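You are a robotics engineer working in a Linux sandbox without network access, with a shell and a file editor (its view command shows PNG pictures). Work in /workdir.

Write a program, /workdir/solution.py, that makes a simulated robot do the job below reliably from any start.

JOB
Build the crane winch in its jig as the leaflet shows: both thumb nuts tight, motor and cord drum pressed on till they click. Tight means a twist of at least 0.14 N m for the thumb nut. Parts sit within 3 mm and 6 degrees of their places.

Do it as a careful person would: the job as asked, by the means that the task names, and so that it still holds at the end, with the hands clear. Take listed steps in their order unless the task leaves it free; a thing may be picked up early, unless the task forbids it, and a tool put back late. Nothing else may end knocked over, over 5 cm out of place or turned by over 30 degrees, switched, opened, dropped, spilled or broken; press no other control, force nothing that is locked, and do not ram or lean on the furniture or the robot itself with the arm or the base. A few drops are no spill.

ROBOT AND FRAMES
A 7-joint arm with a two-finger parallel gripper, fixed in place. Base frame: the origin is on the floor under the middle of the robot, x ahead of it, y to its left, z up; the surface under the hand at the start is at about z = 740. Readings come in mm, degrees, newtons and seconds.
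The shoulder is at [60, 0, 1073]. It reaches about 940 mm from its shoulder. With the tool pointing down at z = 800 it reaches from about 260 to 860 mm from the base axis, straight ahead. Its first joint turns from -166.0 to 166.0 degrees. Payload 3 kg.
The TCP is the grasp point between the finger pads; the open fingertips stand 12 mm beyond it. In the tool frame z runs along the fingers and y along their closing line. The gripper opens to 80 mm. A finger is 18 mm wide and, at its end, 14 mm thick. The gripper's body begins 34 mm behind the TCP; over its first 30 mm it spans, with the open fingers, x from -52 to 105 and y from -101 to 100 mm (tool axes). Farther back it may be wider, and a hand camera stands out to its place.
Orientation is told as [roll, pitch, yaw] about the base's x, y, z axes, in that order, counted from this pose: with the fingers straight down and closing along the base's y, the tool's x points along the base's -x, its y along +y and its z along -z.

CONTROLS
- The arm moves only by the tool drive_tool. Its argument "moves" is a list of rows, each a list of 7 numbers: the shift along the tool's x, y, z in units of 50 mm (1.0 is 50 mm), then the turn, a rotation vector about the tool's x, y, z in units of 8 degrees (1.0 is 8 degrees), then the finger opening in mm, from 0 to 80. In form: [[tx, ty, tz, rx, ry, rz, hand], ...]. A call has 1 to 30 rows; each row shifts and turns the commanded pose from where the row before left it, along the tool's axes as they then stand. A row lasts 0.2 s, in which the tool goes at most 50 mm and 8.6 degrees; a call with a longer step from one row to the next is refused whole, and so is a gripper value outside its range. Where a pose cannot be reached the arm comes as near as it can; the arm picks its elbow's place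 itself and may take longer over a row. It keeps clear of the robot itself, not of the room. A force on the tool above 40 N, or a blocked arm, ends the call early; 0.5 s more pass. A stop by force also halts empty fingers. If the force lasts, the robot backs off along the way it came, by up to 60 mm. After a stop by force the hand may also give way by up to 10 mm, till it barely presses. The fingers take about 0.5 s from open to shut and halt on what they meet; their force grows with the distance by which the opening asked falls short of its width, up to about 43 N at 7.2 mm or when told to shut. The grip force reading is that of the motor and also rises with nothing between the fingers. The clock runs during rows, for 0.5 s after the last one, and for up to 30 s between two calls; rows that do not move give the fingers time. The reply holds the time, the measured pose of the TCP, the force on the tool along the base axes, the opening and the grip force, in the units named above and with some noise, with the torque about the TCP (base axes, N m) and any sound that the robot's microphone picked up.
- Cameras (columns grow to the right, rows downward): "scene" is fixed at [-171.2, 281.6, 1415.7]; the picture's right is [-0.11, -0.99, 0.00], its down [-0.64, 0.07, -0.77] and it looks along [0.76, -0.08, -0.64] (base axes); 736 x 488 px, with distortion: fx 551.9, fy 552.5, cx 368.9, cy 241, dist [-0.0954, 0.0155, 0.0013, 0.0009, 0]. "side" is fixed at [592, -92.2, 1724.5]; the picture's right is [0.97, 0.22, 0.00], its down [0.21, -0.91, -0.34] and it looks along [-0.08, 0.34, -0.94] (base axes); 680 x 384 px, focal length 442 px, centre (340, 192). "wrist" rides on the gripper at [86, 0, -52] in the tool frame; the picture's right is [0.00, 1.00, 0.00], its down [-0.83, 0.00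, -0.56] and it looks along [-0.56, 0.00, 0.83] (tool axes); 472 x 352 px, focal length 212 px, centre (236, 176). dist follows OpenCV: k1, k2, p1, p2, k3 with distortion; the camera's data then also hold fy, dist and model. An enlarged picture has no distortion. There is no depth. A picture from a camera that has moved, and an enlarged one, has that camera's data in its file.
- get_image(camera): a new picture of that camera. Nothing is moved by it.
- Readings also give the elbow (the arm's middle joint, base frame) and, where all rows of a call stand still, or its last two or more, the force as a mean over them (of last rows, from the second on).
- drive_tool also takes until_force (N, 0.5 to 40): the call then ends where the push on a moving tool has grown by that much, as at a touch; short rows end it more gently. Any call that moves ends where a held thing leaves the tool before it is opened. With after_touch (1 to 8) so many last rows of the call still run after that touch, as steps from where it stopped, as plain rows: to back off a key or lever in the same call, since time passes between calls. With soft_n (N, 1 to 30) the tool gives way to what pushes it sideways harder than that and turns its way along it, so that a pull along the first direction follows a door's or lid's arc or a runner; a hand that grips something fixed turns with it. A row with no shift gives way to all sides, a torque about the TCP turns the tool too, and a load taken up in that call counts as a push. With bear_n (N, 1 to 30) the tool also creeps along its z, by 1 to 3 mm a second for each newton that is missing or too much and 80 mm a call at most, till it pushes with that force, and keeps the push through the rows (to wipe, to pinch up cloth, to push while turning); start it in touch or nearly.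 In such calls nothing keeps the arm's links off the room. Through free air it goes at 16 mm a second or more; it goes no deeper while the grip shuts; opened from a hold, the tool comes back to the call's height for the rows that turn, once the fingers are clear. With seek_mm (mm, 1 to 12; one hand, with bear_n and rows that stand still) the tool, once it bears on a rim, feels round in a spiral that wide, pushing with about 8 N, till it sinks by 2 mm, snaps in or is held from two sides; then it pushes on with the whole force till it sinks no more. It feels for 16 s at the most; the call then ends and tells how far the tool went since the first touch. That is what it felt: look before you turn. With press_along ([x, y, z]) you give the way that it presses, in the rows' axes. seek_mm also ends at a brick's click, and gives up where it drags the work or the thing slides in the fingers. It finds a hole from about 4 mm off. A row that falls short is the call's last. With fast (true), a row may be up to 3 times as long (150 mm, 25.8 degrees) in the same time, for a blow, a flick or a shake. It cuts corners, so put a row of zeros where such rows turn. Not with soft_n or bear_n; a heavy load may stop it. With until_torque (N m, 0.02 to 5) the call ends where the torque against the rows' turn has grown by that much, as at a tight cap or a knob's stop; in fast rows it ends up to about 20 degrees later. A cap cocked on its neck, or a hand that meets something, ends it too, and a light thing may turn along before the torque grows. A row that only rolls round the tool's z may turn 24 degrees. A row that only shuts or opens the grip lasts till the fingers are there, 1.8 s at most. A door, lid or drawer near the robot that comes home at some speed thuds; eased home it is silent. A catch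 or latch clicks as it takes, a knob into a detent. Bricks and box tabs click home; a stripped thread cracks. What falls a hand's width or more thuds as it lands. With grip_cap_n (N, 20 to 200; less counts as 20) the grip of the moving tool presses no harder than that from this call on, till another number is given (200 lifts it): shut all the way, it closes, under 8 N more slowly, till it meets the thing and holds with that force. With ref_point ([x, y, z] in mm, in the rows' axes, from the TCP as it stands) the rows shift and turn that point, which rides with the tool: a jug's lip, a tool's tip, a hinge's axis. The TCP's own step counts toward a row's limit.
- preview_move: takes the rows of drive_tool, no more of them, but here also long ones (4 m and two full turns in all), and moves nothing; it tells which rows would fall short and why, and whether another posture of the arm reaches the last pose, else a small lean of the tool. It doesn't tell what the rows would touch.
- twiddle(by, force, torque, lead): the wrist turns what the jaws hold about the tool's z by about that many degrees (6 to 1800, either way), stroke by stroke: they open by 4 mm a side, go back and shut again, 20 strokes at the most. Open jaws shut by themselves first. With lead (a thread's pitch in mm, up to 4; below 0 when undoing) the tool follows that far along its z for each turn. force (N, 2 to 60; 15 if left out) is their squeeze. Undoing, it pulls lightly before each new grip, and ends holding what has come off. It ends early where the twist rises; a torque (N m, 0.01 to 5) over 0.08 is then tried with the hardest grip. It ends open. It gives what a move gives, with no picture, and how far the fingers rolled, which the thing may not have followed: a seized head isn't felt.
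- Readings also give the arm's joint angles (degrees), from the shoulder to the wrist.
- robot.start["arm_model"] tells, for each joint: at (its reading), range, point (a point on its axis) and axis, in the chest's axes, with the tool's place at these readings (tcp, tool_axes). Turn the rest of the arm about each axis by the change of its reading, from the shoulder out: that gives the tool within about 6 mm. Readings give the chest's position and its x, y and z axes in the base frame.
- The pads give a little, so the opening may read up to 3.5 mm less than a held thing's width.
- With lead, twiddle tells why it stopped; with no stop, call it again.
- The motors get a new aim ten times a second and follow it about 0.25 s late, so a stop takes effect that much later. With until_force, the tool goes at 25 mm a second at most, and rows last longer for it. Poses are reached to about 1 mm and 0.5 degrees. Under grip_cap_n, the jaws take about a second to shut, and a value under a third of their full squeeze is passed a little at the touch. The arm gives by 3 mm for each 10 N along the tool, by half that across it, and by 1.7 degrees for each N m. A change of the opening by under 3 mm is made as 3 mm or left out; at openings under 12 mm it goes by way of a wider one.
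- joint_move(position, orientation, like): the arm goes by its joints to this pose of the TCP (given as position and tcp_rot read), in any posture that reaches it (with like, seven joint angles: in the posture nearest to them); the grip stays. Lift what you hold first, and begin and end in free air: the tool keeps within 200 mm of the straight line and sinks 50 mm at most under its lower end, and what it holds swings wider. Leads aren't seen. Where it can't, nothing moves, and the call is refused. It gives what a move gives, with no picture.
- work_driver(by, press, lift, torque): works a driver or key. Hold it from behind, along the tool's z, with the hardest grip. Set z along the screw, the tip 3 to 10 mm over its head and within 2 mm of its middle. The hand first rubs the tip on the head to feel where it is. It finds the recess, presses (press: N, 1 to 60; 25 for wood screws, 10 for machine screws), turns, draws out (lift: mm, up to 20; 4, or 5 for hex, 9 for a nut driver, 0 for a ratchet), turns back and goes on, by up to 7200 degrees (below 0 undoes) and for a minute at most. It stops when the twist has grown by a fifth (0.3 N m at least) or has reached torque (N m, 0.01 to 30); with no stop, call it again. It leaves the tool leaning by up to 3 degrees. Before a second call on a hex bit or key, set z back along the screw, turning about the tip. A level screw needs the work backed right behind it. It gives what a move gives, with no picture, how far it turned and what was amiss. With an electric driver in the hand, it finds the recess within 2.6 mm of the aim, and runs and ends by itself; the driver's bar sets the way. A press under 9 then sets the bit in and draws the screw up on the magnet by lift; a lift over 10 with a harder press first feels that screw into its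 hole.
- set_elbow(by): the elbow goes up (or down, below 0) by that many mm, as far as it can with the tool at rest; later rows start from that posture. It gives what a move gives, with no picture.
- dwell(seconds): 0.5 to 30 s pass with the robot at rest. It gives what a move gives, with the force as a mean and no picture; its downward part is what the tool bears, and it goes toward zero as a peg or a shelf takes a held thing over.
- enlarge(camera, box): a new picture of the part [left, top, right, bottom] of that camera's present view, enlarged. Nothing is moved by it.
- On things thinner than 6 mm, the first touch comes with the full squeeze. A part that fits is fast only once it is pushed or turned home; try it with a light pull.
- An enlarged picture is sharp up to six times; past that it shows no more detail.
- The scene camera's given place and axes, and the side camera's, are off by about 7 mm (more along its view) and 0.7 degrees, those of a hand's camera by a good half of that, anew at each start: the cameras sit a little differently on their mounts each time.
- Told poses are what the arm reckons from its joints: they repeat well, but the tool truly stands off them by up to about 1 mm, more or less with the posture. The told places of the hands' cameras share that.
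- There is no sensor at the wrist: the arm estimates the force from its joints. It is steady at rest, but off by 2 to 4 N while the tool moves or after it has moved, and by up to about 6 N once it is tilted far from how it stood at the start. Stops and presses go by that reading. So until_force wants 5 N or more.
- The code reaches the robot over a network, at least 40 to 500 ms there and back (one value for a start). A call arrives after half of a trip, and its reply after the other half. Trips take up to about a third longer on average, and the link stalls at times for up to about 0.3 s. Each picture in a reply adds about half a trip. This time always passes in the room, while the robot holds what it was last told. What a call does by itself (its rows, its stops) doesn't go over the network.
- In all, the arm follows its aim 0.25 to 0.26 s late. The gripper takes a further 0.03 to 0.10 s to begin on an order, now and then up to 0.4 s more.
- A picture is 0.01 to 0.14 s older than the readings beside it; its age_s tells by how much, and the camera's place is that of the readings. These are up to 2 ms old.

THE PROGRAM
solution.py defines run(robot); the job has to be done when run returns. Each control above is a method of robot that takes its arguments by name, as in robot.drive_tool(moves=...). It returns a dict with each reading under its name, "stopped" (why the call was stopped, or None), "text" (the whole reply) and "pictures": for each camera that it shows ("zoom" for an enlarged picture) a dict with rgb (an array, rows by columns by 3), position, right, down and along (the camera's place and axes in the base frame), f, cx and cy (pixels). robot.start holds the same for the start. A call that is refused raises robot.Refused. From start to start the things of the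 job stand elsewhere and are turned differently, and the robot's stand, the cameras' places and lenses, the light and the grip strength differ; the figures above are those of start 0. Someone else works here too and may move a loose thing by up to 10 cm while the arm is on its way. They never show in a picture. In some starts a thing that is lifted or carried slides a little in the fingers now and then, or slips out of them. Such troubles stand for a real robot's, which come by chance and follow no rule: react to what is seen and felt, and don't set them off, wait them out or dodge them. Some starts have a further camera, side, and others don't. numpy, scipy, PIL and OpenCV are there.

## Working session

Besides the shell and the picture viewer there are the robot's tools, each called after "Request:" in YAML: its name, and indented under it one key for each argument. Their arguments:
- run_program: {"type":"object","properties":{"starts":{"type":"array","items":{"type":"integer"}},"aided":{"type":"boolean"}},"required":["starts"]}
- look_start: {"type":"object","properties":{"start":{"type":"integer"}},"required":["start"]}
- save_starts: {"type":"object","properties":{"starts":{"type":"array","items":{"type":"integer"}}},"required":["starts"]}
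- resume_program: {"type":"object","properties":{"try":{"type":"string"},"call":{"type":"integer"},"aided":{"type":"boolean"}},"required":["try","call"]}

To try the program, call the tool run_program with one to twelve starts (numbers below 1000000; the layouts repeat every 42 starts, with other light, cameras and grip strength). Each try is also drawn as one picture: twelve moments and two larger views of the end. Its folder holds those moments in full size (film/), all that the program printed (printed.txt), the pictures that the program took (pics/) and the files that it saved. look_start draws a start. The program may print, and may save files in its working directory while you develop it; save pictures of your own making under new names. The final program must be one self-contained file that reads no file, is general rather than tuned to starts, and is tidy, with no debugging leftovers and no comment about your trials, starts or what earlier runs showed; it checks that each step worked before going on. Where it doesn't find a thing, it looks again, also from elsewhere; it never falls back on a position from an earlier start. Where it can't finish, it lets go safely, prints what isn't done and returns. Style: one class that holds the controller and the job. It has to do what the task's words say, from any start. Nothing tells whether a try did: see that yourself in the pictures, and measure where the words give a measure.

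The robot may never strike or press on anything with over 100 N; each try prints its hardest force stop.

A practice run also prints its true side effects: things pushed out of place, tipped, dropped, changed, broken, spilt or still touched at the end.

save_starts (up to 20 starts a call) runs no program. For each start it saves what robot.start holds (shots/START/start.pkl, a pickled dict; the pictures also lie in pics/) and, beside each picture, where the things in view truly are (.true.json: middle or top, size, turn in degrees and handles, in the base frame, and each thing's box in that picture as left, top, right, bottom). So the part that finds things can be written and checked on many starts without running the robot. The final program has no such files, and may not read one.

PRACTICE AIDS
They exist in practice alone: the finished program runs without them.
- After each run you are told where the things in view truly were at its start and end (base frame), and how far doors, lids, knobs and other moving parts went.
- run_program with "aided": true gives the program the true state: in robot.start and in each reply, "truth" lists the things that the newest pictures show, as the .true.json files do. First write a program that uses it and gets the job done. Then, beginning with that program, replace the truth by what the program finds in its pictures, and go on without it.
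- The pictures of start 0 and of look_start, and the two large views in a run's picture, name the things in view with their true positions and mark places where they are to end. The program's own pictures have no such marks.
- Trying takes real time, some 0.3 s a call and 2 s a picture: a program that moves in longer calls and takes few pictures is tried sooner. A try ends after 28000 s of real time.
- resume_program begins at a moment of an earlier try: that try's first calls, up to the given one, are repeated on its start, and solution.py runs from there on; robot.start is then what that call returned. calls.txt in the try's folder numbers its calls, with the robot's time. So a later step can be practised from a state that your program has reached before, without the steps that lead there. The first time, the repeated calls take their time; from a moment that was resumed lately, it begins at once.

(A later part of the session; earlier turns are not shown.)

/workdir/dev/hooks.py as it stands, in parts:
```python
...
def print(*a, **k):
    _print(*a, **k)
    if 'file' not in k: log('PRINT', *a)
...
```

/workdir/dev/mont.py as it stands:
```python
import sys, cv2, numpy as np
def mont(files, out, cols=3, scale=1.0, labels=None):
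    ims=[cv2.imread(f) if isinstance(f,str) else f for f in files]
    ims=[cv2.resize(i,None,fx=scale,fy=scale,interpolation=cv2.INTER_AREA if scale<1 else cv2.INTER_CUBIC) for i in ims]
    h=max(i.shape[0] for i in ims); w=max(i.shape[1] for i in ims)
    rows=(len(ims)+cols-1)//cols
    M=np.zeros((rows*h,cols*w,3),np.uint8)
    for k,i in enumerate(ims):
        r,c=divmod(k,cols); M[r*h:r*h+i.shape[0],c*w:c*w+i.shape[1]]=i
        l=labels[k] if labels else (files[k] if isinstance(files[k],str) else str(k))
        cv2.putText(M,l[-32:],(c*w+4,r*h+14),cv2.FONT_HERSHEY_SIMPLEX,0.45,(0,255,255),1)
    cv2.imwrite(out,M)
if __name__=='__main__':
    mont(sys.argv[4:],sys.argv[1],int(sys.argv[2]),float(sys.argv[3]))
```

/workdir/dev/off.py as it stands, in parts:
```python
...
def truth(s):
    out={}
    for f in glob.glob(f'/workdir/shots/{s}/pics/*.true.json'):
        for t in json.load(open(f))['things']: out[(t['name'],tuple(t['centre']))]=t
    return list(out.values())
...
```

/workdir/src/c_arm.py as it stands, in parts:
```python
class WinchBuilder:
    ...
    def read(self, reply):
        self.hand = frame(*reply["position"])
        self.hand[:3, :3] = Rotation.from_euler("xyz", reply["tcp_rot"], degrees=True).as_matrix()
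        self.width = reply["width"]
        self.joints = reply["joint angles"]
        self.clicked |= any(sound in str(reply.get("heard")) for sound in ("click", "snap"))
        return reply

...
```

```bash
cd /workdir; cat src/g_seat.py; cat dev/t8.py dev/t9.py dev/off.py dev/hooks.py dev/whole.py dev/x2.py dev/mk.sh
```

```text
    # ------------------------------------------------------------------ setting in place

    def sight(self, name):
        """Measures both the held part and what takes it."""
        base = [part for part in ("case", "bridge") if part in self.built] or ["jig"]
        mouth = raised(self.seat(name), SEATS[name][1] - 8)[:3, 3]
        wide = self.picture(self.points_of(base[0]))
        near = self.picture(np.vstack([apply(self.hand @ self.in_hand, CLOUDS[name]), mouth]))
        self.check_hold(near)
        held = (SHAPES[name], near.hand @ self.in_hand)
        others = [held, *self.scenery(self.built, but=base)]
        # The bridge in the hand hides nearly all of the case.
        spread = np.array([0.8, 0.8, 0.6, 0.1, 0.1, 0.5]) / (3 if name == "bridge" else 1)
        motion, support = self.fit(self.scenery(base), [near, wide], spread, self.pose[base[0]], others)
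        if support > 0.3:
            for part in self.built or base:
                self.pose[part] = motion @ self.pose[part]
        return near

    def axle_lean(self, name, picture):
        """How far the top of the shaft that takes this part stands aside of its foot."""
        axle = AXLES[name]
        foot, top = self.seat(axle), (0, 0, SHAPES[axle][-1].z1)
        others = [(SHAPES[name], picture.hand @ self.in_hand), *self.scenery(self.built, but=[axle])]
        motion, support = self.fit([(SHAPES[axle], foot)], [picture], (0.15, 0.15, 0, 1, 1, 0), foot, others)
        return (apply(motion @ foot, top) - apply(foot, top))[:2] * (support > 0.5)

    def gap(self, name):
        """How far the held part is above its seat."""
        return (inv(self.seat(name)) @ self.hand @ self.in_hand)[2, 3]

    def feel_about(self):
        """Presses on what has stopped the hand and feels round for the way down."""
        down = [float(v) for v in -self.hand[2, :3] * TOOL_AXES[:3]]
        self.run_rows([self.row(np.zeros(6))] * 3, self.aim, bear_n=9, seek_mm=2.5, press_along=down)
        self.aim = self.hand

    def entered(self, name, pose):
        """Tells whether a part at this pose is in its hole or on its pin."""
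        off = inv(self.seat(name)) @ pose
        return (norm(apply(off, MIDDLES[name])[:2] - MIDDLES[name][:2]) < 2.5 and -4 < off[2, 3] < SEATS[name][1] - 1.3
                and tilt_of(off) < (2 if name in PLATES else 10) and (name not in KEYED or abs(yaw_of(off)) < 6))

    def lower(self, name, aside):
        """Lowers the held part by touch, first where it stands, then toward its seat. Tells whether it went in."""
        _, entry, rest = SEATS[name]
        if self.gap(name) > entry - 4:
            self.touch(raised(self.aim, entry - 5 - self.gap(name)), step=1.2)
        if self.gap(name) > entry - 2.5 and name not in NUTS:
            return False
        home = frame(*-aside, -self.gap(name) - 4) @ self.aim
        for force in (6, 9, 12):
            self.touch(raised(home, self.aim[2, 3] - home[2, 3] - 2), home, force=force, step=2.5)
            if self.gap(name) > rest and name not in SHAFTS:
                self.check_hold(self.picture(apply(self.hand @ self.in_hand, CLOUDS[name])))
            if self.gap(name) < rest:
                break
        if self.gap(name) > rest and name == "bridge":
            self.feel_about()
        # A nut that has begun to take its thread would lift the whole case with it.
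        inside = self.gap(name) < (entry - 1.3 if name in NUTS else rest)
        return self.press_home(name) if name in PRESSED and (inside or self.clicked) else inside

    def press_home(self, name):
        """Presses the held part down. Tells whether it has clicked."""
        for force in (15, 22, 30):
            if not self.clicked:
                self.touch(raised(self.aim, -self.gap(name) - 14), force=force, step=1.5)
        return self.clicked

    def insert(self, name):
        """Takes the held part to its seat; where it catches on a rim, lifts it and tries a little aside."""
        if self.entered(name, self.pose[name]) and self.lower(name, np.zeros(2)):
            return
        self.drive(raised(self.aim, 35), step=7)
        cost, pose = self.choose_seating(name, raised(self.in_hand, -1.5), self.grip_width)
        if cost > 100:
            raise RuntimeError(f"the {name} has to be gripped anew")
        entry, turn = SEATS[name][1], inv(self.seat(name)) @ pose

        def over(height, aside=(0, 0)):
            return frame(*aside, height) @ self.seat(name) @ turn @ inv(self.in_hand)

        if not self.travel(over(entry + (38 if name in AXLES else 12))):
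            raise RuntimeError(f"the {name} was held up on its way")
        picture = self.sight(name)
        lean_aside = self.axle_lean(name, picture) if name in AXLES and name != "bridge" else np.zeros(2)
        for peck in PECKS:
            aside = lean_aside + apply(frame(yaw=yaw_of(self.aim)), (*peck, 0))[:2]
            if self.gap(name) < entry + 2:
                self.drive(raised(self.aim, entry + 6 - self.gap(name)), step=4, rest=0)
            self.drive(over(entry + 2.5, aside), step=6)
            self.sight(name)
            if norm(untwist(inv(over(0)) @ self.aim)[3:]) > 1 or not entry + 1 < self.gap(name) < entry + 5:
                self.drive(over(entry + 7, aside), over(entry + 2.5, aside), step=3)
            self.settle((frame(*aside) @ self.seat(name))[:3, 3], self.in_hand[:3, 3], 0.25)
            if self.lower(name, aside):
                return
        raise RuntimeError(f"the {name} does not go in")

    def seated(self, name, views=3):
        """Tells whether a part sits in its place. Views are added till they show enough of its edges."""
        start, seat, points = self.pose[name].copy(), self.seat(name), self.points_of(name)
        start[2, 3] = seat[2, 3]
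        spread, pictures = (0.7, 0.7, 1.5, 0.7, 0.7, 0.7 if name in KEYED else 5), []
        # From one side, a shaft that has fallen over can pass for a standing one.
        for share in (0.58, 0.48, 0.4) if name in SHAFTS and name not in self.built else (0.4,) * views:
            yaws = [yaw_of(picture.hand) for picture in pictures]
            pictures.append(self.look_at(points, 0, yaws) if pictures else self.picture(points))
            motion, support = self.fit([(SHAPES[name], start)], pictures, spread, start,
                                       self.scenery(self.built, [name]))
            pose = motion @ start
            if support > share and norm(pose[:3, 3] - seat[:3, 3]) < 3 and tilt_of(pose) < 5:
                self.pose[name] = seat if name == "bridge" else pose
                return True
        return False

    # ------------------------------------------------------------------ the thumb nuts

    def roll(self, angle, step=23):
        """Rows that turn the hand clockwise, seen from above, and then rest."""
        count = int(np.ceil(abs(angle) / step))
        return [self.row(np.array([0, 0, 0, 0, 0, -angle / count]))] * count + [self.row(np.zeros(6))]

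    def run_down(self, axis, strokes):
        """Spins a nut down its stud with a light grip on its top, so that the fingers pass over the socket."""
        start = axis @ frame(z=23.5, yaw=self.wrist(axis) + STROKE / 2)
        self.opening = 28
        self.travel(raised(start, 15))
        self.drive(start, step=5)
        self.settle(start[:3, 3], np.zeros(3), 0.6)
        for _ in range(strokes):
            start, rows = self.aim, []
            for self.opening, angle in ((16, STROKE), (28, -STROKE)):
                rows += [self.row(np.zeros(6))] + self.roll(angle)
            if not self.run_rows(rows, start) or self.width < 24:
                return

    def nip_up(self, axis):
        """Turns a nut on with the hardest grip, in short strokes beside the socket. Tells whether it is tight."""
        start = min((axis @ frame(z=19, yaw=yaw + 15) for yaw in (0, 180)), key=lambda hand: abs(self.wrist(hand)))
        self.drive(raised(start, 4.5), start, step=5)
        stops = 0
        for torque in TWISTS:
            self.drive(start)
            self.set_fingers(0)
            if self.width < 16:
                raise RuntimeError("a thumb nut is not on its stud")
            stops += not self.run_rows(self.roll(30, 5), self.aim @ frame(yaw=-30), until_torque=torque)
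            self.set_fingers(28)
            if stops == 2:
                return True
        return False

    def tighten(self, name):
        """Screws down a nut that sits on its stud, till it is tight."""
        axis = self.seat(name)
        axis[:2, 3] = self.pose[name][:2, 3]
        strokes = round((self.pose[name][2, 3] - axis[2, 3]) / PITCH * 360 / STROKE)
        for strokes in (strokes, 3, 3, 6, 6):
            self.run_down(axis, strokes)
            if self.nip_up(axis):
                self.pose[name] = axis
                return self.withdraw()
        raise RuntimeError(f"the {name} does not get tight")

exec(open('dev/off.py').read())
def LZ(w,f):
    j=json.load(open(f[:-3]+'json')); j['rgb']=cv2.imread(f)[...,::-1]
    w.width=80; w.hand=np.eye(4); p=w.develop(j); return p._replace(hand=p.camera@inv(MOUNT))
def scene(run,case,yaw,upto,parts={}):
    w=blank(); w.joints=[0]*7; w.tried=[]; w.astray=set(); w.on_tray=[]; w.opening=80
    w.floor=frame(*case,739.5,yaw)@frame(5); w.pose['jig']=w.floor
    fs=sorted(glob.glob(f'runs/{run}/pics/*_zoom.png'))
    w.pics=[LZ(w,f) for f in fs[:3]]
    w.find_leaflet(w.pics[1:3]); w.built=[]
    for n in SEATS:
        if n==upto: break
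        w.pose[n]=w.seat(n); w.built.append(n)
    for n,(x,y,a) in parts.items(): w.pose[n]=frame(x,y,739.5,a)
    w.hand=w.aim=w.floor@frame(0,0,100,90)
    return w
if __name__=='__main__':
    w=scene('046_start38',(419,524),-45,'bridge',{'bridge':(182,486,131),'drum':(334,427,0),'spacer':(336,295,0),'left nut':(165,666,0),'right nut':(388,323,0)})
    L=apply(inv(w.floor),w.leaflet); print('leaflet',L[L[:,2]<1][[0,-1]].round())
    for g in GRIPS['bridge']:
      for yaw in g.yaws:
        for pitch in (0,10,-10,20):
            hold=frame(g.x,0,g.z+9*abs(np.sin(np.radians(pitch))),yaw)@lean(pitch)@frame(z=12)
            h=w.seat('bridge')@hold; p=w.pose['bridge']@hold
            print(g.x,yaw,pitch,'seat strain %.1f wrist %.0f gap %.1f'%(w.strain(h),w.wrist(h),w.clearance(h,g.width+6,w.obstacles('bridge'))),'cost %.1f'%w.choose_seating('bridge',inv(hold),g.width)[0],'| pick strain %.1f wrist %.0f'%(w.strain(p),w.wrist(p)))
exec(open('dev/t8.py').read().split("if __name__")[0])
w=scene('046_start30',(596,277),-45,'drum',{'drum':(916,143,0),'tray':(636,67,-49)})
L=apply(inv(w.floor),w.leaflet); print('leaflet x',np.unique(L[:,0].round()).astype(int).tolist()[::3],L[L[:,2]<1][[0,-1]].round())
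print('drum',apply(inv(w.floor),(916,143,740)))
w.fish_out=lambda n:None
for lf in (w.leaflet,w.leaflet[L[:,0]<275]):
    w.leaflet=lf
    try: h,o,wd=w.choose_grip('drum'); print(describe(w,'drum',h),w.strain(h))
    except RuntimeError as e: print(e)
    w.pose['drum']=frame(916,143,739.5)
w=scene('046_start40',(489,455),-45,'drum',{'tray':(659,251,-34)})
fs=sorted(glob.glob('runs/046_start40/pics/*_zoom.png'))
wide=[f for f in fs if json.load(open(f[:-3]+'json'))['f']<212]
print([f[-12:-9] for f in wide])
pal=np.zeros((256,3),'u1'); pal[:9]=[(80,140,80),(0,220,220),(40,130,180),(0,120,255),(0,0,255),(0,255,0),(255,0,0),(200,200,200),(30,30,30)]; pal[255]=(255,0,255)
ims=[]
for f in [wide[2]]+[f for f in wide if int(f[-12:-9])>380][:6][1::3]:
    p=LZ(w,f); ims.append(np.vstack([cv2.imread(f)[::-1,::-1],pal[w.labels(p)][::-1,::-1]]))
cv2.imwrite('dev/v3.png',np.hstack(ims))
# offline harness
import sys,pickle,glob,json,time
sys.path.insert(0,'/workdir/dev')
from mont import mont
import os
src=''.join(open(f).read() for f in sorted(glob.glob('/workdir/src/[a-y]_*.py')))
if 'class WinchBuilder' not in src: src=src.replace('    # ------------------------------------------------------------------ pictures','class WinchBuilder:\n    #',1)
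exec(compile(src,'winch','exec'))
def blank():
    w=WinchBuilder.__new__(WinchBuilder); w.mount_error=np.eye(4); w.pose={}; w.random=np.random.default_rng(0); w.width=80; w.held=None
    return w
def LP(w,run,n):
    f=glob.glob(f'/workdir/runs/{run}/v{n:03d}_*.pkl')[0]
    p,r=pickle.load(open(f,'rb')); w.width=r['width']; return w.develop(p)
def overlay(w,pic,body,others=(),k=1.5):
    im=cv2.resize(np.clip(pic.image,0,255).astype('u1')[...,::-1],None,fx=k,fy=k,interpolation=cv2.INTER_CUBIC)
    uv,n,_,_=w.edges(pic,body,others,np.eye(4))
    if len(uv):
        off,cl=w.nearest_edges(pic.image,uv,n,1.5)
        for a,o,c in zip(uv,off,cl):
            cv2.circle(im,tuple(np.round(((a+.5)*k-.5)*16).astype(int)),13,(255,255,0) if abs(o)<1 and c>.4 else (255,0,255),-1,cv2.LINE_AA,4)
    return im[::-1,::-1].copy()
def truth(s):
    out={}
    for f in glob.glob(f'/workdir/shots/{s}/pics/*.true.json'):
        for t in json.load(open(f))['things']: out[(t['name'],tuple(t['centre']))]=t
    return list(out.values())
def LF(run,n):
    d=pickle.load(open(glob.glob(f'/workdir/runs/{run}*/f{n:03d}.pkl')[0],'rb'))
    mk=lambda L:[([globals()[x[0]](*x[1:]) for x in s],p) for s,p in L]
    d['body'],d['others']=mk(d['body']),mk(d['others'])
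    d['pictures']=[Picture(*p)._replace(image=cv2.imdecode(p[3],1).astype('f4')) for p in d['pictures']]
    w=blank(); w.mount_error=d['mount']; w.floor=d['floor']
    return w,d
def refine(cases,make,P,spread,sd=0.4,quiet=False,show=None,hunt=True):
    """cases: list of (w,picture,pose,others); make(P)->shape; joint LSQ of P and each pose."""
    P=dict(P); P0=dict(P); keys=list(P); spread=np.maximum(spread,1e-4); n=len(keys)
    poses=[(w.fit([(make(P),T)],[p],spread,T,o)[0] if hunt else np.eye(4))@T for w,p,T,o in cases]
    for reach in (4,3,3,2,2,1.5,1.5):
        A=np.diag(np.r_[[sd**-2.]*n,np.tile(spread**-2,len(cases))]); 
        g=np.r_[[(P0[k]-P[k])/sd**2 for k in keys],np.concatenate([-untwist(inv(c[2])@T)/spread**2 for c,T in zip(cases,poses)])]; qs=[]
        for i,((w,p,_,o),T) in enumerate(zip(cases,poses)):
            uv,nr,sl,sc=w.edges(p,[(make(P),T)],o,T); J=np.zeros((len(uv),len(g)))
            for j,k in enumerate(keys):
                u2=w.edges(p,[(make({**P,k:P[k]+1e-7}),T)],o,T)[0]
                if len(u2)==len(uv): J[:,j]=((u2-uv)*nr).sum(1)/1e-7
            J[:,n+6*i:n+6*i+6]=np.einsum('ni,nij->nj',nr,sl)
            off,cl=w.nearest_edges(p.image,uv,nr,reach); wt=cl/(1+(off/(.5*reach))**2)**2/1.0
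            A+=(J.T*wt)@J; g+=(J.T*wt)@off; qs.append(round(float((cl*(abs(off)<1)).mean()),2))
        x=np.linalg.solve(A,g)
        for j,k in enumerate(keys): P[k]+=x[j]
        poses=[T@twist(x[n+6*i:n+6*i+6]) for i,T in enumerate(poses)]
    s=np.sqrt(np.diag(inv(A)))
    print(' '.join(f'{k}={P[k]:.2f}({s[j]:.2f})' for j,k in enumerate(keys)),'q',qs)
    if not quiet:
        for c,T in zip(cases,poses): print('    ',np.round(untwist(inv(c[0].floor)@T),2).tolist())
    if show is not None: show+= [overlay(w,p,[(make(P),T)],o,1) for (w,p,_,o),T in zip(cases,poses)]
    return P
def case_of(run,n,fitted=True,i=0,pic=-1):
    w,d=LF(run,n); return (w,d['pictures'][pic],(d['motion'] if fitted else np.eye(4))@d['body'][i][1],d['others'])
def LS(run,tag):
    w=blank(); w.__dict__.update(pickle.load(open(glob.glob(f'/workdir/runs/{run}/state_{tag}.pkl')[0],'rb'))); w.joints=[0]*7; return w
def describe(w,name,h):
    P=inv(w.floor)@h
    return f'at {np.round(P[:3,3],1)} yaw {yaw_of(P):.0f} pitch {-np.degrees(np.arcsin(h[2,0])):.0f} roll {np.degrees(np.arcsin(h[2,1])):.0f} wrist {w.wrist(h):.0f} in-hand tilt {tilt_of(inv(h)@w.pose[name]):.0f}'


# ======================= DEV HOOKS =======================
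import pickle, glob, time
np.set_printoptions(suppress=True, linewidth=200)
LOGF = open('log.txt', 'w')
NCALL = [0]
NFIT = [0]
def log(*a):
    print(*a, file=LOGF, flush=True)
def R(x, n=1): return np.round(np.asarray(x, float), n).tolist()
class Spy:
    def __init__(s, robot): s._r = robot; s.start = robot.start; s.Refused = robot.Refused; s.w = None
    def __getattr__(s, k):
        f = getattr(s._r, k)
        def g(**kw):
            NCALL[0] += 1
            r = f(**kw)
            if 'position' in r:
                o = {a: b for a, b in kw.items() if a != 'moves'}
                p = apply(inv(s.w.floor), r['position'])
                extra = {a: b for a, b in r.items() if a not in ('stopped','text','t','position','tcp_rot','force','torque','width','gripper_force','joint angles','elbow','chest position','chest axes','pictures','truth','mean force',"joints allow a turn about the tool's z of")}
                log(f"#{NCALL[0]} t{r['t']:.0f} {k[:5]} n{len(kw.get('moves', []))}", o or '', 'p', R(p, 2), R(np.array(r['tcp_rot']) - [0, 0, yaw_of(s.w.floor)]), 'F', r['force'], 'T', r['torque'][2], 'w', r['width'], 'g', r['gripper_force'], 'j3/7', r['joint angles'][2], r['joint angles'][6], (r['stopped'] or '')[:70], {a: str(b)[:60] for a, b in extra.items() if not a.startswith('stopped in')} or '')
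                if k != 'drive_tool' or kw.get('bear_n'): log('    TEXT', ' | '.join(l for l in r['text'].split('\n') if not l.startswith(('t:','position','tcp_rot','force','width','gripper','joint','elbow','chest'))))
            if r.get('heard'): log('    HEARD', r['heard'])
            if 'truth' in r and 'pictures' in r and r['pictures']:
                w = s.w; now = {}
                for t in r['truth']:
                    c = np.array(t['centre'], float)
                    if w.held and TRUE[w.held] == t['name'] and norm(c - w.hand[:3, 3]) < 45:
                        mid = (CLOUDS[w.held].min(0) + CLOUDS[w.held].max(0)) / 2
                        log('    TRUE in hand', R(apply(inv(w.hand), c)), 'tilt', t['tilt'], 'mine', R(apply(w.in_hand, mid)), 'tilt', R(tilt_of(w.hand @ w.in_hand)))
                        continue
                    old = SEEN.setdefault(t['name'], [])
                    key = np.r_[c, t['tilt'] / 3]
                    if all(norm(key - o) > 3 for o in old):
                        old.append(key)
                        if len(old) > (2 if t['name'] in ('thumb nut', 'short shaft') else 1): log('    TRUE moved', t['name'], R(apply(inv(w.floor), c)), 'yaw', R(wrap(t['yaw'] - yaw_of(w.floor))), 'tilt', t['tilt'])
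            return r
        return g
SEEN = {}
TRUE = {'case': 'winch case', 'bridge': 'bridge plate', 'left shaft': 'short shaft', 'middle shaft': 'short shaft', 'left nut': 'thumb nut', 'right nut': 'thumb nut', 'motor': 'winch motor', 'drum': 'cord drum', **{k: k for k in ('long shaft', 'red gear', 'green gear', 'white gear', 'spacer')}}
def overlay(w, pic, body, others=(), k=1.0):
    im = np.clip(pic.image, 0, 255).astype('u1')[..., ::-1].copy()
    uv, n, _, _ = w.edges(pic, body, others, np.eye(4))
    if len(uv):
        off, cl = w.nearest_edges(pic.image, uv, n, 1.5)
        for a, o, c in zip(uv, off, cl):
            cv2.circle(im, tuple(np.round(a * 16).astype(int)), 10, (255, 255, 0) if abs(o) < 1 and c > .4 else (255, 0, 255), -1, cv2.LINE_AA, 4)
    return im[::-1, ::-1].copy()
_fit = WinchBuilder.fit
def fit(self, body, pictures, spread, pivot, others=()):
    motion, support = _fit(self, body, pictures, spread, pivot, others)
    NFIT[0] += 1
    nm = '+'.join(next((k for k, v in [*SHAPES.items(), *TOOTHLESS.items()] if v is s), '?') for s, _ in body)[:40]
    P = inv(self.floor) @ motion @ body[0][1]
    log(f'   fit{NFIT[0]} {nm} q={support:.2f} d', R(untwist(inv(pivot) @ motion @ pivot), 2), 'at', R(P[:3, 3], 2), R(yaw_of(P)), 'tilt', R(tilt_of(P)))
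    cv2.imwrite(f'f{NFIT[0]:03d}.jpg', overlay(self, pictures[-1], [(s, motion @ p) for s, p in body], others))
    pickle.dump(dict(body=[([(type(x).__name__, *x) for x in s], p) for s, p in body], others=[([(type(x).__name__, *x) for x in s], p) for s, p in others],
        pictures=[tuple(p._replace(image=cv2.imencode('.png', np.clip(p.image + .5, 0, 255).astype('u1'))[1])) for p in pictures], spread=spread, pivot=pivot, mount=self.mount_error, motion=motion, floor=self.floor), open(f'f{NFIT[0]:03d}.pkl', 'wb'))
    return motion, support
WinchBuilder.fit = fit
def save(w, tag):
    pickle.dump({k: v for k, v in w.__dict__.items() if k not in ('robot', 'reply', 'survey', 'mount')}, open(f'state_{tag.replace(" ", "_")}.pkl', 'wb'))
    log(f'=== STATE {tag} after call {NCALL[0]}')
def make(robot, state=None):
    spy = Spy(robot); w = WinchBuilder(spy); spy.w = w
    if state:
        w.__dict__.update(pickle.load(open(glob.glob('/workdir/runs/' + state)[0], 'rb'))); w.read(robot.start); w.aim = w.hand
    return w

def traced(fn):
    f = getattr(WinchBuilder, fn)
    def g(self, *a, **k):
        log(f'>> {fn}', *[x for x in a if isinstance(x, str)])
        out = f(self, *a, **k)
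        log(f'<< {fn}', *[x for x in a if isinstance(x, str)], out if isinstance(out, (bool, np.bool_, float, list)) else '', f'gap {self.gap(a[0]):.1f}' if fn in ('insert', 'press_home') else '')
        if fn == 'comb': log('   FOUND', a[0], told(self, a[0], self.pose[a[0]]))
        if fn == 'mount': self.built.append(a[0]); save(self, a[0]); self.built.pop()
        if fn == 'survey': save(self, 'survey')
        return out
    setattr(WinchBuilder, fn, g)
for fn in ('survey', 'mount', 'pick', 'insert', 'press_home', 'seated', 'search', 'put_down', 'take_stock', 'tighten', 'comb'): traced(fn)
def packed(p): return tuple(p._replace(image=cv2.imencode('.png', np.clip(p.image + .5, 0, 255).astype('u1'))[1]))
def told(w, name, pose): return f"at {R(apply(inv(w.floor) @ pose, MIDDLES[name]))} tilt {tilt_of(pose):.1f} yaw {wrap(yaw_of(pose) - yaw_of(w.floor)):.0f}"
_recognise = WinchBuilder.recognise
def recognise(self, name, pictures, point, reach, height):
    t = time.process_time(); out = _recognise(self, name, pictures, point, reach, height)
    log(f'   REC r{NCALL[0]} {name} {"3d" if height else "scan"} {R(apply(inv(self.floor), point), 0)} score {out[0][0]:.2f}', told(self, name, out[0][1]), f'{time.process_time() - t:.1f}s')
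    pickle.dump(dict(name=name, pictures=[packed(p) for p in pictures], args=(point, reach, height), pose=dict(self.pose), floor=self.floor, mount=self.mount_error, leaflet=self.leaflet, built=list(self.built), on_tray=list(self.on_tray), out=out[:5]), open(f'r{NCALL[0]:03d}.pkl', 'wb'))
    cv2.imwrite(f'r{NCALL[0]:03d}.jpg', np.hstack([overlay(self, p, [(TOOTHLESS[name], out[0][1])]) for p in pictures]))
    return out
WinchBuilder.recognise = recognise
_choose = WinchBuilder.choose_grip
def choose_grip(self, name):
    t = time.process_time()
    if name in self.astray: save(self, f'grip{NCALL[0]}')
    out = _choose(self, name); h = out[0]
    if name in self.astray: log(f'   GRIP {name}', told(self, name, self.pose[name]), f'pitch {-np.degrees(np.arcsin(h[2, 0])):.0f} roll {np.degrees(np.arcsin(h[2, 1])):.0f} wrist {self.wrist(h):.0f} in-hand tilt {tilt_of(inv(h) @ self.pose[name]):.0f}', 'hold', R(apply(inv(self.pose[name]), h[:3, 3])), out[1:], f'{time.process_time() - t:.1f}s')
    return out
WinchBuilder.choose_grip = choose_grip
_print = print
def print(*a, **k):
    _print(*a, **k)
    if 'file' not in k: log('PRINT', *a)
_picture = WinchBuilder.picture
def picture(self, points=None):
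    p = _picture(self, points)
    if points is None:
        pickle.dump((tuple(p._replace(image=cv2.imencode('.png', np.clip(p.image + .5, 0, 255).astype('u1'))[1])), self.mount_error, self.floor, self.pose), open(f'o{NCALL[0]:03d}.pkl', 'wb'))
    return p
WinchBuilder.picture = picture
def quick_nuts():
    def tighten(self, name): return True
    WinchBuilder.tighten = tighten
    _s = WinchBuilder.seated
    WinchBuilder.seated = lambda self, name, *a: True if name in NUTS else _s(self, name, *a)
def finish(w):
    """the job from a saved state on"""
    w.survey = lambda: None
    _m = w.mount
    done = list(w.built)
    def mount(name):
        if name in done: w.built.remove(name); return True
        return _m(name)
    w.mount = mount
    w.build()
def lab_drops(robot, groups):
    """opens the fingers once in mid-carry for one part of each group"""
    rng = np.random.default_rng(int(robot.start['pictures']['scene']['rgb'].astype(int).sum()))
    DROP = [g[rng.integers(len(g))] for g in groups]
    log('LAB drops', DROP)
    _r = WinchBuilder.run_rows
    def run_rows(self, rows, goal, **o):
        if self.held in DROP and len(rows) > 9 and not o:
            DROP.remove(self.held); k = int(rng.integers(3, min(len(rows), 28) - 1))
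            self.read(self.robot.drive_tool(moves=rows[:k] + [r[:6] + [min(self.width + 8, 80)] for r in rows[k:k + 2]]))
            self.aim = self.hand
            self.read(self.robot.drive_tool(moves=[[0] * 7] * 3))
            raise RuntimeError(f'LAB dropped the {self.held} at row {k} of {len(rows)}')
        return _r(self, rows, goal, **o)
    WinchBuilder.run_rows = run_rows
_fish = WinchBuilder.fish_out
def fish_out(self, name):
    log('>> fish_out', name, told(self, name, self.pose[name])); _fish(self, name); log('<< fish_out', self.held)
WinchBuilder.fish_out = fish_out
def run(robot):
    make(robot).build()
def run(robot):
    quick_nuts()
    lab_drops(robot, [("case", "red gear", "green gear", "white gear"), ("bridge", "left nut", "right nut"), ("motor", "spacer", "drum")])
    make(robot).build()
#!/bin/bash
# usage: mk.sh exp.py  -> solution.py = sources + hooks + experiment ; mk.sh final -> sources only
cd /workdir
if [ "$1" = final ]; then cat src/[a-z]_*.py > solution.py; else cat src/[a-y]_*.py dev/hooks.py $1 > solution.py; fi
python -m pyflakes solution.py 2>/dev/null | grep -v 'redefinition\|imported but' ; python -m py_compile solution.py
```

```bash
cd /workdir; sed -n 58,82p src/e_survey.py; ls shots | tr '\n' ' '; python dev/t8.py; python dev/t9.py; cat runs/046_start30/printed.txt | head -30; ls runs/046_start30 runs/046_start39
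```

```text
        return seen

    def note(self, name, pose):
        if name == "tray" and abs(wrap(yaw_of(pose) - yaw_of(self.floor))) > 90:
            pose = pose @ frame(yaw=180)
        self.pose[name] = pose
        if name == "tray":
            self.pose.update({part: pose @ TRAY_SLOTS[part] for part in self.on_tray})

    def calibrate(self):
        """Feels the jig's height, then works out from views of it how the camera sits on its mount."""
        self.opening = 20
        self.travel(self.floor @ frame(0, 0, 45, 90))
        self.drive(self.floor @ frame(0, 0, 28, 90), step=6)
        if not self.touch(self.floor @ frame(0, 0, 12, 90), step=1):
            raise RuntimeError("the jig was not felt where it was seen")
        level = self.hand[2, 3] - 22
        self.opening = 80
        self.drive(raised(self.aim, 40), rest=0)
        sights = []
        for yaw, pitch in ((0, 15), (45, 0), (90, 10), (135, 0), (180, 15)):
            self.travel(self.floor @ frame(yaw=yaw) @ frame(10 + 2 * pitch, 0, 115) @ lean(pitch))
            picture = self.picture(self.points_of("jig"))
            motion, support = self.fit([(SHAPES["jig"], self.floor)], [picture], (6, 6, 5, 0.6, 0.6, 1), self.floor)
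            if support > 0.5:
0 1 10 11 12 13 14 15 16 17 18 19 2 3 4 5 6 7 8 9 leaflet [[-400.  174.    0.]
 [ 390.  134.    0.]]
-7 0 0 seat strain inf wrist 146 gap 3.4 cost inf | pick strain 0.0 wrist -11
-7 0 10 seat strain inf wrist 146 gap 6.1 cost inf | pick strain 0.0 wrist -11
-7 0 -10 seat strain inf wrist 146 gap 3.4 cost inf | pick strain 0.0 wrist -11
-7 0 20 seat strain inf wrist 145 gap 7.9 cost inf | pick strain 0.0 wrist -10
-7 180 0 seat strain 0.0 wrist -34 gap 3.4 cost 0.9 | pick strain inf wrist 169
-7 180 10 seat strain 0.0 wrist -34 gap 3.4 cost 0.9 | pick strain inf wrist 169
-7 180 -10 seat strain 0.0 wrist -34 gap 6.1 cost 0.8 | pick strain inf wrist 169
-7 180 20 seat strain 0.0 wrist -34 gap 3.5 cost 0.9 | pick strain inf wrist 169
-40.6 90 0 seat strain 0.0 wrist 59 gap -6.1 cost inf | pick strain 0.0 wrist -104
-40.6 90 10 seat strain 0.0 wrist 59 gap -6.1 cost inf | pick strain 0.0 wrist -104
-40.6 90 -10 seat strain 0.0 wrist 59 gap -6.1 cost inf | pick strain 0.0 wrist -104
-40.6 90 20 seat strain 0.0 wrist 59 gap -5.6 cost inf | pick strain 0.0 wrist -104
-40.6 270 0 seat strain 0.3 wrist -121 gap -6.1 cost inf | pick strain 0.0 wrist 76
-40.6 270 10 seat strain 0.3 wrist -121 gap -6.1 cost inf | pick strain 0.0 wrist 76
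-40.6 270 -10 seat strain 0.3 wrist -121 gap -6.1 cost inf | pick strain 0.0 wrist 76
-40.6 270 20 seat strain 0.3 wrist -121 gap -5.6 cost inf | pick strain 0.0 wrist 76
leaflet x [-400, -370, -160, -130, -100, -70, -40, -10, 20, 50, 80, 110, 140, 170, 200, 230, 260, 320, 380] [[-400.  118.    0.]
 [ 390.  126.    0.]]
drum [316.02647866 131.5218613    0.5       ]
the drum lies where it cannot be gripped well
the drum lies where it cannot be gripped well
['002', '005', '007', '394', '396', '398', '400', '402', '405']
Trying again: the drum lies where it cannot be gripped well.
Trying again: the drum lies where it cannot be gripped well.
Trying again: the drum lies where it cannot be gripped well.
Trying again: the drum lies where it cannot be gripped well.
Trying again: the drum lies where it cannot be gripped well.
Trying again: the drum lies where it cannot be gripped well.
The winch is built.
runs/046_start30:
calls.txt
film
film.png
pics
printed.txt
solution.py

runs/046_start39:
calls.txt
film
film.png
pics
printed.txt
solution.py
```

Request:
save_starts:
  starts: [22,23,24,25,26,27,28,29,30,31,32,33,34,35,36,37,38,39,40,41]

```text
shots/22: start.pkl, pics/000_scene.true.json, pics/000_wrist.true.json, pics/000_side.true.json
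shots/23: start.pkl, pics/000_scene.true.json, pics/000_wrist.true.json, pics/000_side.true.json
shots/24: start.pkl, pics/000_scene.true.json, pics/000_wrist.true.json, pics/000_side.true.json
shots/25: start.pkl, pics/000_scene.true.json, pics/000_wrist.true.json, pics/000_side.true.json
shots/26: start.pkl, pics/000_scene.true.json, pics/000_wrist.true.json, pics/000_side.true.json
shots/27: start.pkl, pics/000_scene.true.json, pics/000_wrist.true.json, pics/000_side.true.json
shots/28: start.pkl, pics/000_scene.true.json, pics/000_wrist.true.json, pics/000_side.true.json
shots/29: start.pkl, pics/000_scene.true.json, pics/000_wrist.true.json, pics/000_side.true.json
shots/30: start.pkl, pics/000_scene.true.json, pics/000_wrist.true.json, pics/000_side.true.json
shots/31: start.pkl, pics/000_scene.true.json, pics/000_wrist.true.json, pics/000_side.true.json
shots/32: start.pkl, pics/000_scene.true.json, pics/000_wrist.true.json, pics/000_side.true.json
shots/33: start.pkl, pics/000_scene.true.json, pics/000_wrist.true.json, pics/000_side.true.json
shots/34: start.pkl, pics/000_scene.true.json, pics/000_wrist.true.json, pics/000_side.true.json
shots/35: start.pkl, pics/000_scene.true.json, pics/000_wrist.true.json, pics/000_side.true.json
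shots/36: start.pkl, pics/000_scene.true.json, pics/000_wrist.true.json, pics/000_side.true.json
shots/37: start.pkl, pics/000_scene.true.json, pics/000_wrist.true.json, pics/000_side.true.json
shots/38: start.pkl, pics/000_scene.true.json, pics/000_wrist.true.json, pics/000_side.true.json
shots/39: start.pkl, pics/000_scene.true.json, pics/000_wrist.true.json, pics/000_side.true.json
shots/40: start.pkl, pics/000_scene.true.json, pics/000_wrist.true.json, pics/000_side.true.json
shots/41: start.pkl, pics/000_scene.true.json, pics/000_wrist.true.json, pics/000_side.true.json
```

Request:
save_starts:
  starts: [20,21,1038,1046,1048]

```text
shots/20: start.pkl, pics/000_scene.true.json, pics/000_wrist.true.json, pics/000_side.true.json
shots/21: start.pkl, pics/000_scene.true.json, pics/000_wrist.true.json, pics/000_side.true.json
shots/1038: start.pkl, pics/000_scene.true.json, pics/000_wrist.true.json, pics/000_side.true.json
shots/1046: start.pkl, pics/000_scene.true.json, pics/000_wrist.true.json, pics/000_side.true.json
shots/1048: start.pkl, pics/000_scene.true.json, pics/000_wrist.true.json, pics/000_side.true.json
```

```bash
cd /workdir; python - <<'E'
exec(open('dev/off.py').read())
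for s in (30,40):
    print(s)
    for t in truth(s): print('  ',{k:v for k,v in t.items() if k not in('box',)})
E
```

```text
30
   {'name': 'winch case', 'centre': [359.0, 401.0, 763.0], 'size': [162.0, 56.0, 46.0], 'yaw': -73.0, 'tilt': 0, 'foot_top_z': [740.0, 786.0]}
   {'name': 'long shaft', 'centre': [609.0, 143.0, 775.0], 'size': [4.0, 4.0, 58.0], 'yaw': 131.0, 'tilt': 0, 'foot_top_z': [746.0, 804.0]}
   {'name': 'short shaft', 'centre': [639.0, 109.0, 763.0], 'size': [4.0, 4.0, 35.0], 'yaw': 131.0, 'tilt': 0, 'foot_top_z': [746.0, 781.0]}
   {'name': 'short shaft', 'centre': [669.0, 76.0, 763.0], 'size': [4.0, 4.0, 35.0], 'yaw': 131.0, 'tilt': 0, 'foot_top_z': [746.0, 781.0]}
   {'name': 'red gear', 'centre': [621.0, 54.0, 756.0], 'size': [39.0, 39.0, 20.0], 'yaw': 131.0, 'tilt': 0, 'foot_top_z': [746.0, 766.0]}
   {'name': 'green gear', 'centre': [664.0, 5.0, 756.0], 'size': [35.0, 35.0, 20.0], 'yaw': 131.0, 'tilt': 0, 'foot_top_z': [746.0, 766.0]}
   {'name': 'white gear', 'centre': [578.0, 103.0, 756.0], 'size': [35.0, 35.0, 20.0], 'yaw': 131.0, 'tilt': 0, 'foot_top_z': [746.0, 766.0]}
   {'name': 'bridge plate', 'centre': [457.0, 189.0, 746.0], 'size': [152.0, 34.0, 13.0], 'yaw': 119.0, 'tilt': 0, 'foot_top_z': [740.0, 753.0]}
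   {'name': 'spacer', 'centre': [595.0, 408.0, 744.0], 'size': [14.0, 14.0, 8.0], 'yaw': -97.0, 'tilt': 0, 'foot_top_z': [740.0, 748.0]}
   {'name': 'thumb nut', 'centre': [495.0, 248.0, 747.0], 'size': [20.0, 20.0, 14.0], 'yaw': 150.0, 'tilt': 0, 'foot_top_z': [740.0, 754.0]}
   {'name': 'thumb nut', 'centre': [479.0, 291.0, 747.0], 'size': [20.0, 20.0, 14.0], 'yaw': 9.0, 'tilt': 0, 'foot_top_z': [740.0, 754.0]}
   {'name': 'winch motor', 'centre': [702.0, 34.0, 766.0], 'size': [20.0, 15.0, 37.0], 'yaw': -49.0, 'tilt': 0, 'foot_top_z': [748.0, 785.0]}
   {'name': 'cord drum', 'centre': [916.0, 143.0, 752.0], 'size': [30.0, 30.0, 24.0], 'yaw': 69.0, 'tilt': 0, 'foot_top_z': [740.0, 764.0]}
   {'name': 'centre column', 'centre': [224.0, 648.0, 801.0], 'size': [22.0, 22.0, 123.0], 'yaw': -45.0, 'tilt': 0, 'foot_top_z': [740.0, 863.0]}
40
   {'name': 'winch case', 'centre': [318.0, 663.0, 763.0], 'size': [162.0, 56.0, 46.0], 'yaw': 156.0, 'tilt': 0, 'foot_top_z': [740.0, 786.0]}
   {'name': 'long shaft', 'centre': [614.0, 318.0, 775.0], 'size': [4.0, 4.0, 58.0], 'yaw': 146.0, 'tilt': 0, 'foot_top_z': [746.0, 804.0]}
   {'name': 'short shaft', 'centre': [688.0, 268.0, 763.0], 'size': [4.0, 4.0, 35.0], 'yaw': 146.0, 'tilt': 0, 'foot_top_z': [746.0, 781.0]}
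   {'name': 'red gear', 'centre': [647.0, 235.0, 756.0], 'size': [39.0, 39.0, 20.0], 'yaw': 146.0, 'tilt': 0, 'foot_top_z': [746.0, 766.0]}
   {'name': 'green gear', 'centre': [701.0, 198.0, 756.0], 'size': [35.0, 35.0, 20.0], 'yaw': 146.0, 'tilt': 0, 'foot_top_z': [746.0, 766.0]}
   {'name': 'white gear', 'centre': [594.0, 271.0, 756.0], 'size': [35.0, 35.0, 20.0], 'yaw': 146.0, 'tilt': 0, 'foot_top_z': [746.0, 766.0]}
   {'name': 'bridge plate', 'centre': [370.0, 380.0, 746.0], 'size': [152.0, 34.0, 13.0], 'yaw': 144.0, 'tilt': 0, 'foot_top_z': [740.0, 753.0]}
   {'name': 'spacer', 'centre': [191.0, 428.0, 744.0], 'size': [14.0, 14.0, 8.0], 'yaw': -173.0, 'tilt': 0, 'foot_top_z': [740.0, 748.0]}
   {'name': 'thumb nut', 'centre': [306.0, 511.0, 747.0], 'size': [20.0, 20.0, 14.0], 'yaw': -24.0, 'tilt': 0, 'foot_top_z': [740.0, 754.0]}
   {'name': 'thumb nut', 'centre': [589.0, 473.0, 747.0], 'size': [20.0, 20.0, 14.0], 'yaw': 96.0, 'tilt': 0, 'foot_top_z': [740.0, 754.0]}
   {'name': 'winch motor', 'centre': [730.0, 235.0, 766.0], 'size': [20.0, 15.0, 37.0], 'yaw': -34.0, 'tilt': 0, 'foot_top_z': [748.0, 785.0]}
   {'name': 'cord drum', 'centre': [807.0, 130.0, 752.0], 'size': [30.0, 30.0, 24.0], 'yaw': -149.0, 'tilt': 0, 'foot_top_z': [740.0, 764.0]}
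   {'name': 'gear stand', 'centre': [658.0, 251.0, 749.0], 'size': [200.0, 96.0, 18.0], 'yaw': -34.0, 'tilt': 0, 'foot_top_z': [740.0, 758.0]}
   {'name': 'leaflet', 'centre': [631.0, 653.0, 873.0], 'size': [420.0, 193.0, 265.0], 'yaw': -41.0, 'tilt': 0, 'foot_top_z': [740.0, 1005.0]}
```

```bash
cd /workdir; python - <<'E'
exec(open('dev/off.py').read())
import collections
names=collections.Counter()
for s in list(range(42))+[1038,1046,1048]:
    T=truth(s); 
    seen={}
    for t in T: seen.setdefault(t['name'],[]).append(t)
    std=('winch case','long shaft','short shaft','red gear','green gear','white gear','bridge plate','spacer','thumb nut','winch motor','cord drum','gear stand','leaflet')
    out=[]
    for n in ('winch case','bridge plate','spacer','thumb nut','cord drum','gear stand','winch motor'):
        for t in seen.get(n,[]):
            c=t['centre']; out.append(f"{n.split()[-1][:3]} {c[0]:.0f},{c[1]:.0f} r{np.hypot(c[0]-60,c[1]):.0f}")
    print(s,' | '.join(out),[ (n,[int(v) for v in seen[n][0]['centre'][:2]]) for n in seen if n not in std])
E
```

```text
0 cas 340,385 r476 | pla 484,154 r451 | spa 459,289 r493 | nut 523,337 r573 | nut 394,102 r349 | dru 504,5 r444 | mot 880,76 r824 []
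1 cas 623,72 r568 | pla 445,153 r414 | spa 290,12 r230 | nut 519,-46 r461 | nut 310,-136 r285 | dru 330,-399 r482 | sta 475,-459 r619 | mot 492,-530 r684 []
2 cas 522,489 r673 | pla 332,398 r482 | spa 613,397 r681 | nut 687,353 r720 | nut 735,305 r741 | dru 562,18 r502 | mot 891,61 r833 []
3 cas 15,569 r571 | pla 333,384 r471 | spa 123,350 r356 | nut 133,613 r617 | nut 139,572 r577 | dru 491,306 r529 | mot 585,557 r765 [('centre column', [-250, 517])]
4 cas 658,283 r662 | pla 424,437 r569 | spa 817,115 r766 | nut 452,130 r413 | nut 458,310 r504 | dru 547,-3 r487 | mot 792,-79 r736 []
5 cas 434,438 r576 | pla 354,254 r389 | spa 473,171 r447 | nut 453,55 r397 | nut 684,319 r701 | dru 428,132 r391 | mot 780,13 r720 [('centre column', [189, 613]), ('collar', [125, 556])]
6 cas 484,501 r656 | pla 384,237 r401 | spa 556,195 r533 | nut 477,117 r433 | nut 746,34 r687 | dru 646,337 r676 | mot 897,72 r840 []
7 cas 85,537 r538 | pla 91,356 r357 | spa 261,286 r350 | nut 397,415 r535 | nut 387,294 r440 | dru 303,378 r449 | mot 634,616 r842 [('centre column', [-200, 517]), ('top knob', [-215, 362]), ('collar', [-205, 432])]
8 cas 464,400 r569 | pla 316,291 r388 | spa 380,221 r389 | nut 592,351 r637 | nut 549,18 r489 | dru 396,83 r346 | mot 880,44 r821 []
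9 cas 434,432 r571 | pla 245,366 r410 | spa 601,309 r623 | nut 380,238 r399 | nut 454,171 r430 | dru 671,313 r687 | mot 812,-1 r752 []
10 cas 450,498 r633 | pla 333,296 r403 | spa 776,241 r755 | nut 742,342 r763 | nut 530,129 r487 | dru 659,105 r608 | mot 866,-5 r806 []
11 cas 538,358 r597 | pla 505,131 r464 | spa 856,61 r798 | nut 458,243 r466 | nut 699,-96 r646 | dru 817,165 r775 | mot 887,-92 r832 [('centre column', [330, 542]), ('top knob', [210, 443]), ('collar', [267, 486])]
12 cas 23,687 r688 | pla -65,425 r443 | spa 217,409 r438 | nut 205,708 r723 | nut 261,545 r581 | dru 343,499 r574 | sta 410,608 r702 | mot 483,620 r751 []
13 cas 508,353 r570 | pla 314,295 r389 | spa 715,56 r657 | nut 569,-60 r513 | nut 534,50 r477 | dru 812,149 r767 | sta 823,-46 r764 | mot 894,-60 r836 []
14 cas 424,395 r537 | pla 365,233 r384 | spa 852,201 r817 | nut 495,137 r456 | nut 546,-65 r490 | dru 555,115 r508 | mot 850,-11 r790 [('top knob', [104, 479])]
15 cas 511,361 r578 | pla 476,179 r453 | spa 769,259 r755 | nut 559,84 r506 | nut 606,-34 r547 | dru 713,-111 r662 | mot 905,-44 r846 []
16 cas 521,450 r644 | pla 383,327 r460 | spa 555,267 r562 | nut 424,194 r412 | nut 776,272 r766 | dru 736,372 r772 | mot 900,52 r842 [('centre column', [295, 648]), ('top knob', [175, 549]), ('collar', [231, 592]), ('crown gear', [111, 613])]
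17 cas 411,543 r647 | pla 366,282 r416 | spa 673,220 r651 | nut 454,297 r493 | nut 694,271 r689 | dru 849,160 r805 | sta 678,66 r622 | mot 749,46 r691 []
18 cas 482,508 r660 | pla 366,353 r467 | spa 577,314 r605 | nut 770,205 r739 | nut 475,94 r426 | dru 612,-1 r552 | sta 831,26 r771 | mot 898,-4 r838 []
19 cas 101,567 r568 | pla 66,383 r383 | spa 497,306 r533 | nut 268,398 r449 | nut 267,324 r384 | dru 396,616 r702 | sta 568,460 r685 | mot 641,457 r739 []
20 cas 513,511 r683 | pla 350,568 r638 | spa 342,344 r445 | nut 565,82 r512 | nut 436,567 r680 | dru 412,257 r436 | mot 711,132 r664 [('top knob', [104, 620]), ('collar', [161, 663]), ('centre column', [224, 719])]
21 cas 317,475 r540 | pla 524,175 r496 | spa 493,322 r540 | nut 547,484 r687 | nut 658,404 r722 | dru 652,157 r612 | mot 849,72 r792 [('top knob', [139, 585]), ('centre column', [260, 684]), ('collar', [196, 627]), ('crown gear', [76, 648])]
22 cas 468,433 r595 | pla 223,434 r464 | spa 354,291 r414 | nut 448,174 r425 | nut 448,109 r403 | dru 415,364 r508 | mot 654,11 r594 []
23 cas 484,461 r626 | pla 353,356 r461 | spa 464,127 r423 | nut 514,65 r459 | nut 657,371 r703 | dru 459,191 r442 | sta 726,11 r666 | mot 783,-36 r724 []
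24 cas 383,520 r612 | pla 293,290 r372 | spa 397,216 r400 | nut 616,226 r600 | nut 666,310 r681 | dru 588,363 r641 | mot 811,129 r762 []
25 cas 539,-95 r488 | pla 553,-225 r542 | spa 631,-445 r724 | nut 311,-252 r356 | nut 362,-337 r453 | dru 618,-302 r634 | sta 425,-569 r676 | mot 469,-627 r749 []
26 cas 536,330 r579 | pla 412,434 r559 | spa 719,304 r726 | nut 497,131 r456 | nut 547,79 r493 | dru 591,-15 r531 | mot 872,-55 r814 [('centre column', [295, 578]), ('top knob', [175, 479]), ('collar', [231, 521]), ('striped canopy', [210, 691]), ('cell rest', [37, 610])]
27 cas 291,515 r564 | pla 408,402 r532 | spa 427,139 r392 | nut 475,173 r450 | nut 435,259 r456 | dru 309,342 r423 | sta 712,95 r659 | mot 782,75 r726 []
28 cas 538,342 r588 | pla 370,300 r431 | spa 868,112 r816 | nut 454,138 r417 | nut 828,183 r790 | dru 892,32 r833 | mot 865,-105 r812 [('centre column', [330, 542]), ('top knob', [210, 443]), ('collar', [267, 486])]
29 cas 117,506 r509 | pla 52,667 r667 | spa 263,431 r476 | nut 215,580 r600 | nut 203,410 r434 | dru 338,596 r658 | sta 579,323 r611 | mot 652,313 r670 []
30 cas 359,401 r500 | pla 457,189 r440 | spa 595,408 r673 | nut 495,248 r501 | nut 479,291 r510 | dru 916,143 r868 | mot 702,34 r643 [('centre column', [224, 648])]
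31 cas 612,446 r710 | pla 473,121 r430 | spa 622,128 r576 | nut 372,286 r423 | nut 490,241 r493 | dru 635,49 r577 | mot 843,-78 r787 [('centre column', [295, 578]), ('collar', [231, 521]), ('top knob', [175, 479]), ('crown gear', [111, 542])]
32 cas 342,487 r563 | pla 439,137 r403 | spa 621,48 r563 | nut 277,261 r339 | nut 328,366 r454 | dru 543,68 r488 | sta 695,118 r646 | mot 764,95 r710 []
33 cas 485,228 r482 | pla 307,447 r511 | spa 813,312 r815 | nut 529,538 r714 | nut 477,412 r586 | dru 613,35 r554 | sta 707,117 r657 | mot 780,128 r731 []
34 cas 415,399 r534 | pla 326,520 r584 | spa 470,164 r442 | nut 447,534 r659 | nut 536,474 r672 | dru 758,341 r777 | mot 758,100 r705 []
35 cas 462,471 r619 | pla 383,241 r403 | spa 534,12 r474 | nut 552,118 r506 | nut 493,66 r438 | dru 604,-1 r544 | sta 769,24 r709 | mot 834,-9 r774 []
36 cas 514,406 r609 | pla 749,314 r757 | spa 596,234 r585 | nut 576,173 r544 | nut 485,141 r448 | dru 631,167 r595 | mot 937,-72 r880 []
37 cas 580,362 r634 | pla 438,453 r590 | spa 696,31 r637 | nut 634,48 r576 | nut 654,6 r594 | dru 546,82 r493 | mot 818,63 r761 []
38 cas 285,692 r728 | pla 182,486 r501 | spa 336,295 r404 | nut 165,666 r674 | nut 388,323 r460 | dru 334,427 r507 | mot 691,320 r708 []
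39 cas 380,573 r656 | pla 397,243 r415 | spa 576,169 r543 | nut 470,354 r542 | nut 526,92 r475 | dru 601,4 r541 | mot 820,35 r761 [('centre column', [224, 648]), ('collar', [161, 592])]
40 cas 318,663 r711 | pla 370,380 r490 | spa 191,428 r448 | nut 306,511 r567 | nut 589,473 r710 | dru 807,130 r758 | sta 658,251 r649 | mot 730,235 r710 []
41 cas 371,539 r622 | pla 530,48 r472 | spa 580,112 r532 | nut 625,342 r660 | nut 438,398 r549 | dru 440,235 r447 | mot 844,71 r787 [('centre column', [224, 648]), ('top knob', [104, 549]), ('collar', [161, 592]), ('crown gear', [40, 613])]
1038 cas 359,401 r500 | pla 457,189 r440 | spa 595,408 r673 | nut 495,248 r501 | nut 479,291 r510 | dru 916,143 r868 | mot 702,34 r643 [('centre column', [224, 648])]
1046 cas 285,692 r728 | pla 182,486 r501 | spa 336,295 r404 | nut 165,666 r674 | nut 388,323 r460 | dru 334,427 r507 | mot 691,320 r708 [('top knob', [-73, 797])]
1048 cas 318,663 r711 | pla 370,380 r490 | spa 191,428 r448 | nut 306,511 r567 | nut 589,473 r710 | dru 807,130 r758 | mot 730,235 r710 [('top knob', [-2, 726]), ('collar', [54, 769]), ('centre column', [118, 825])]
```

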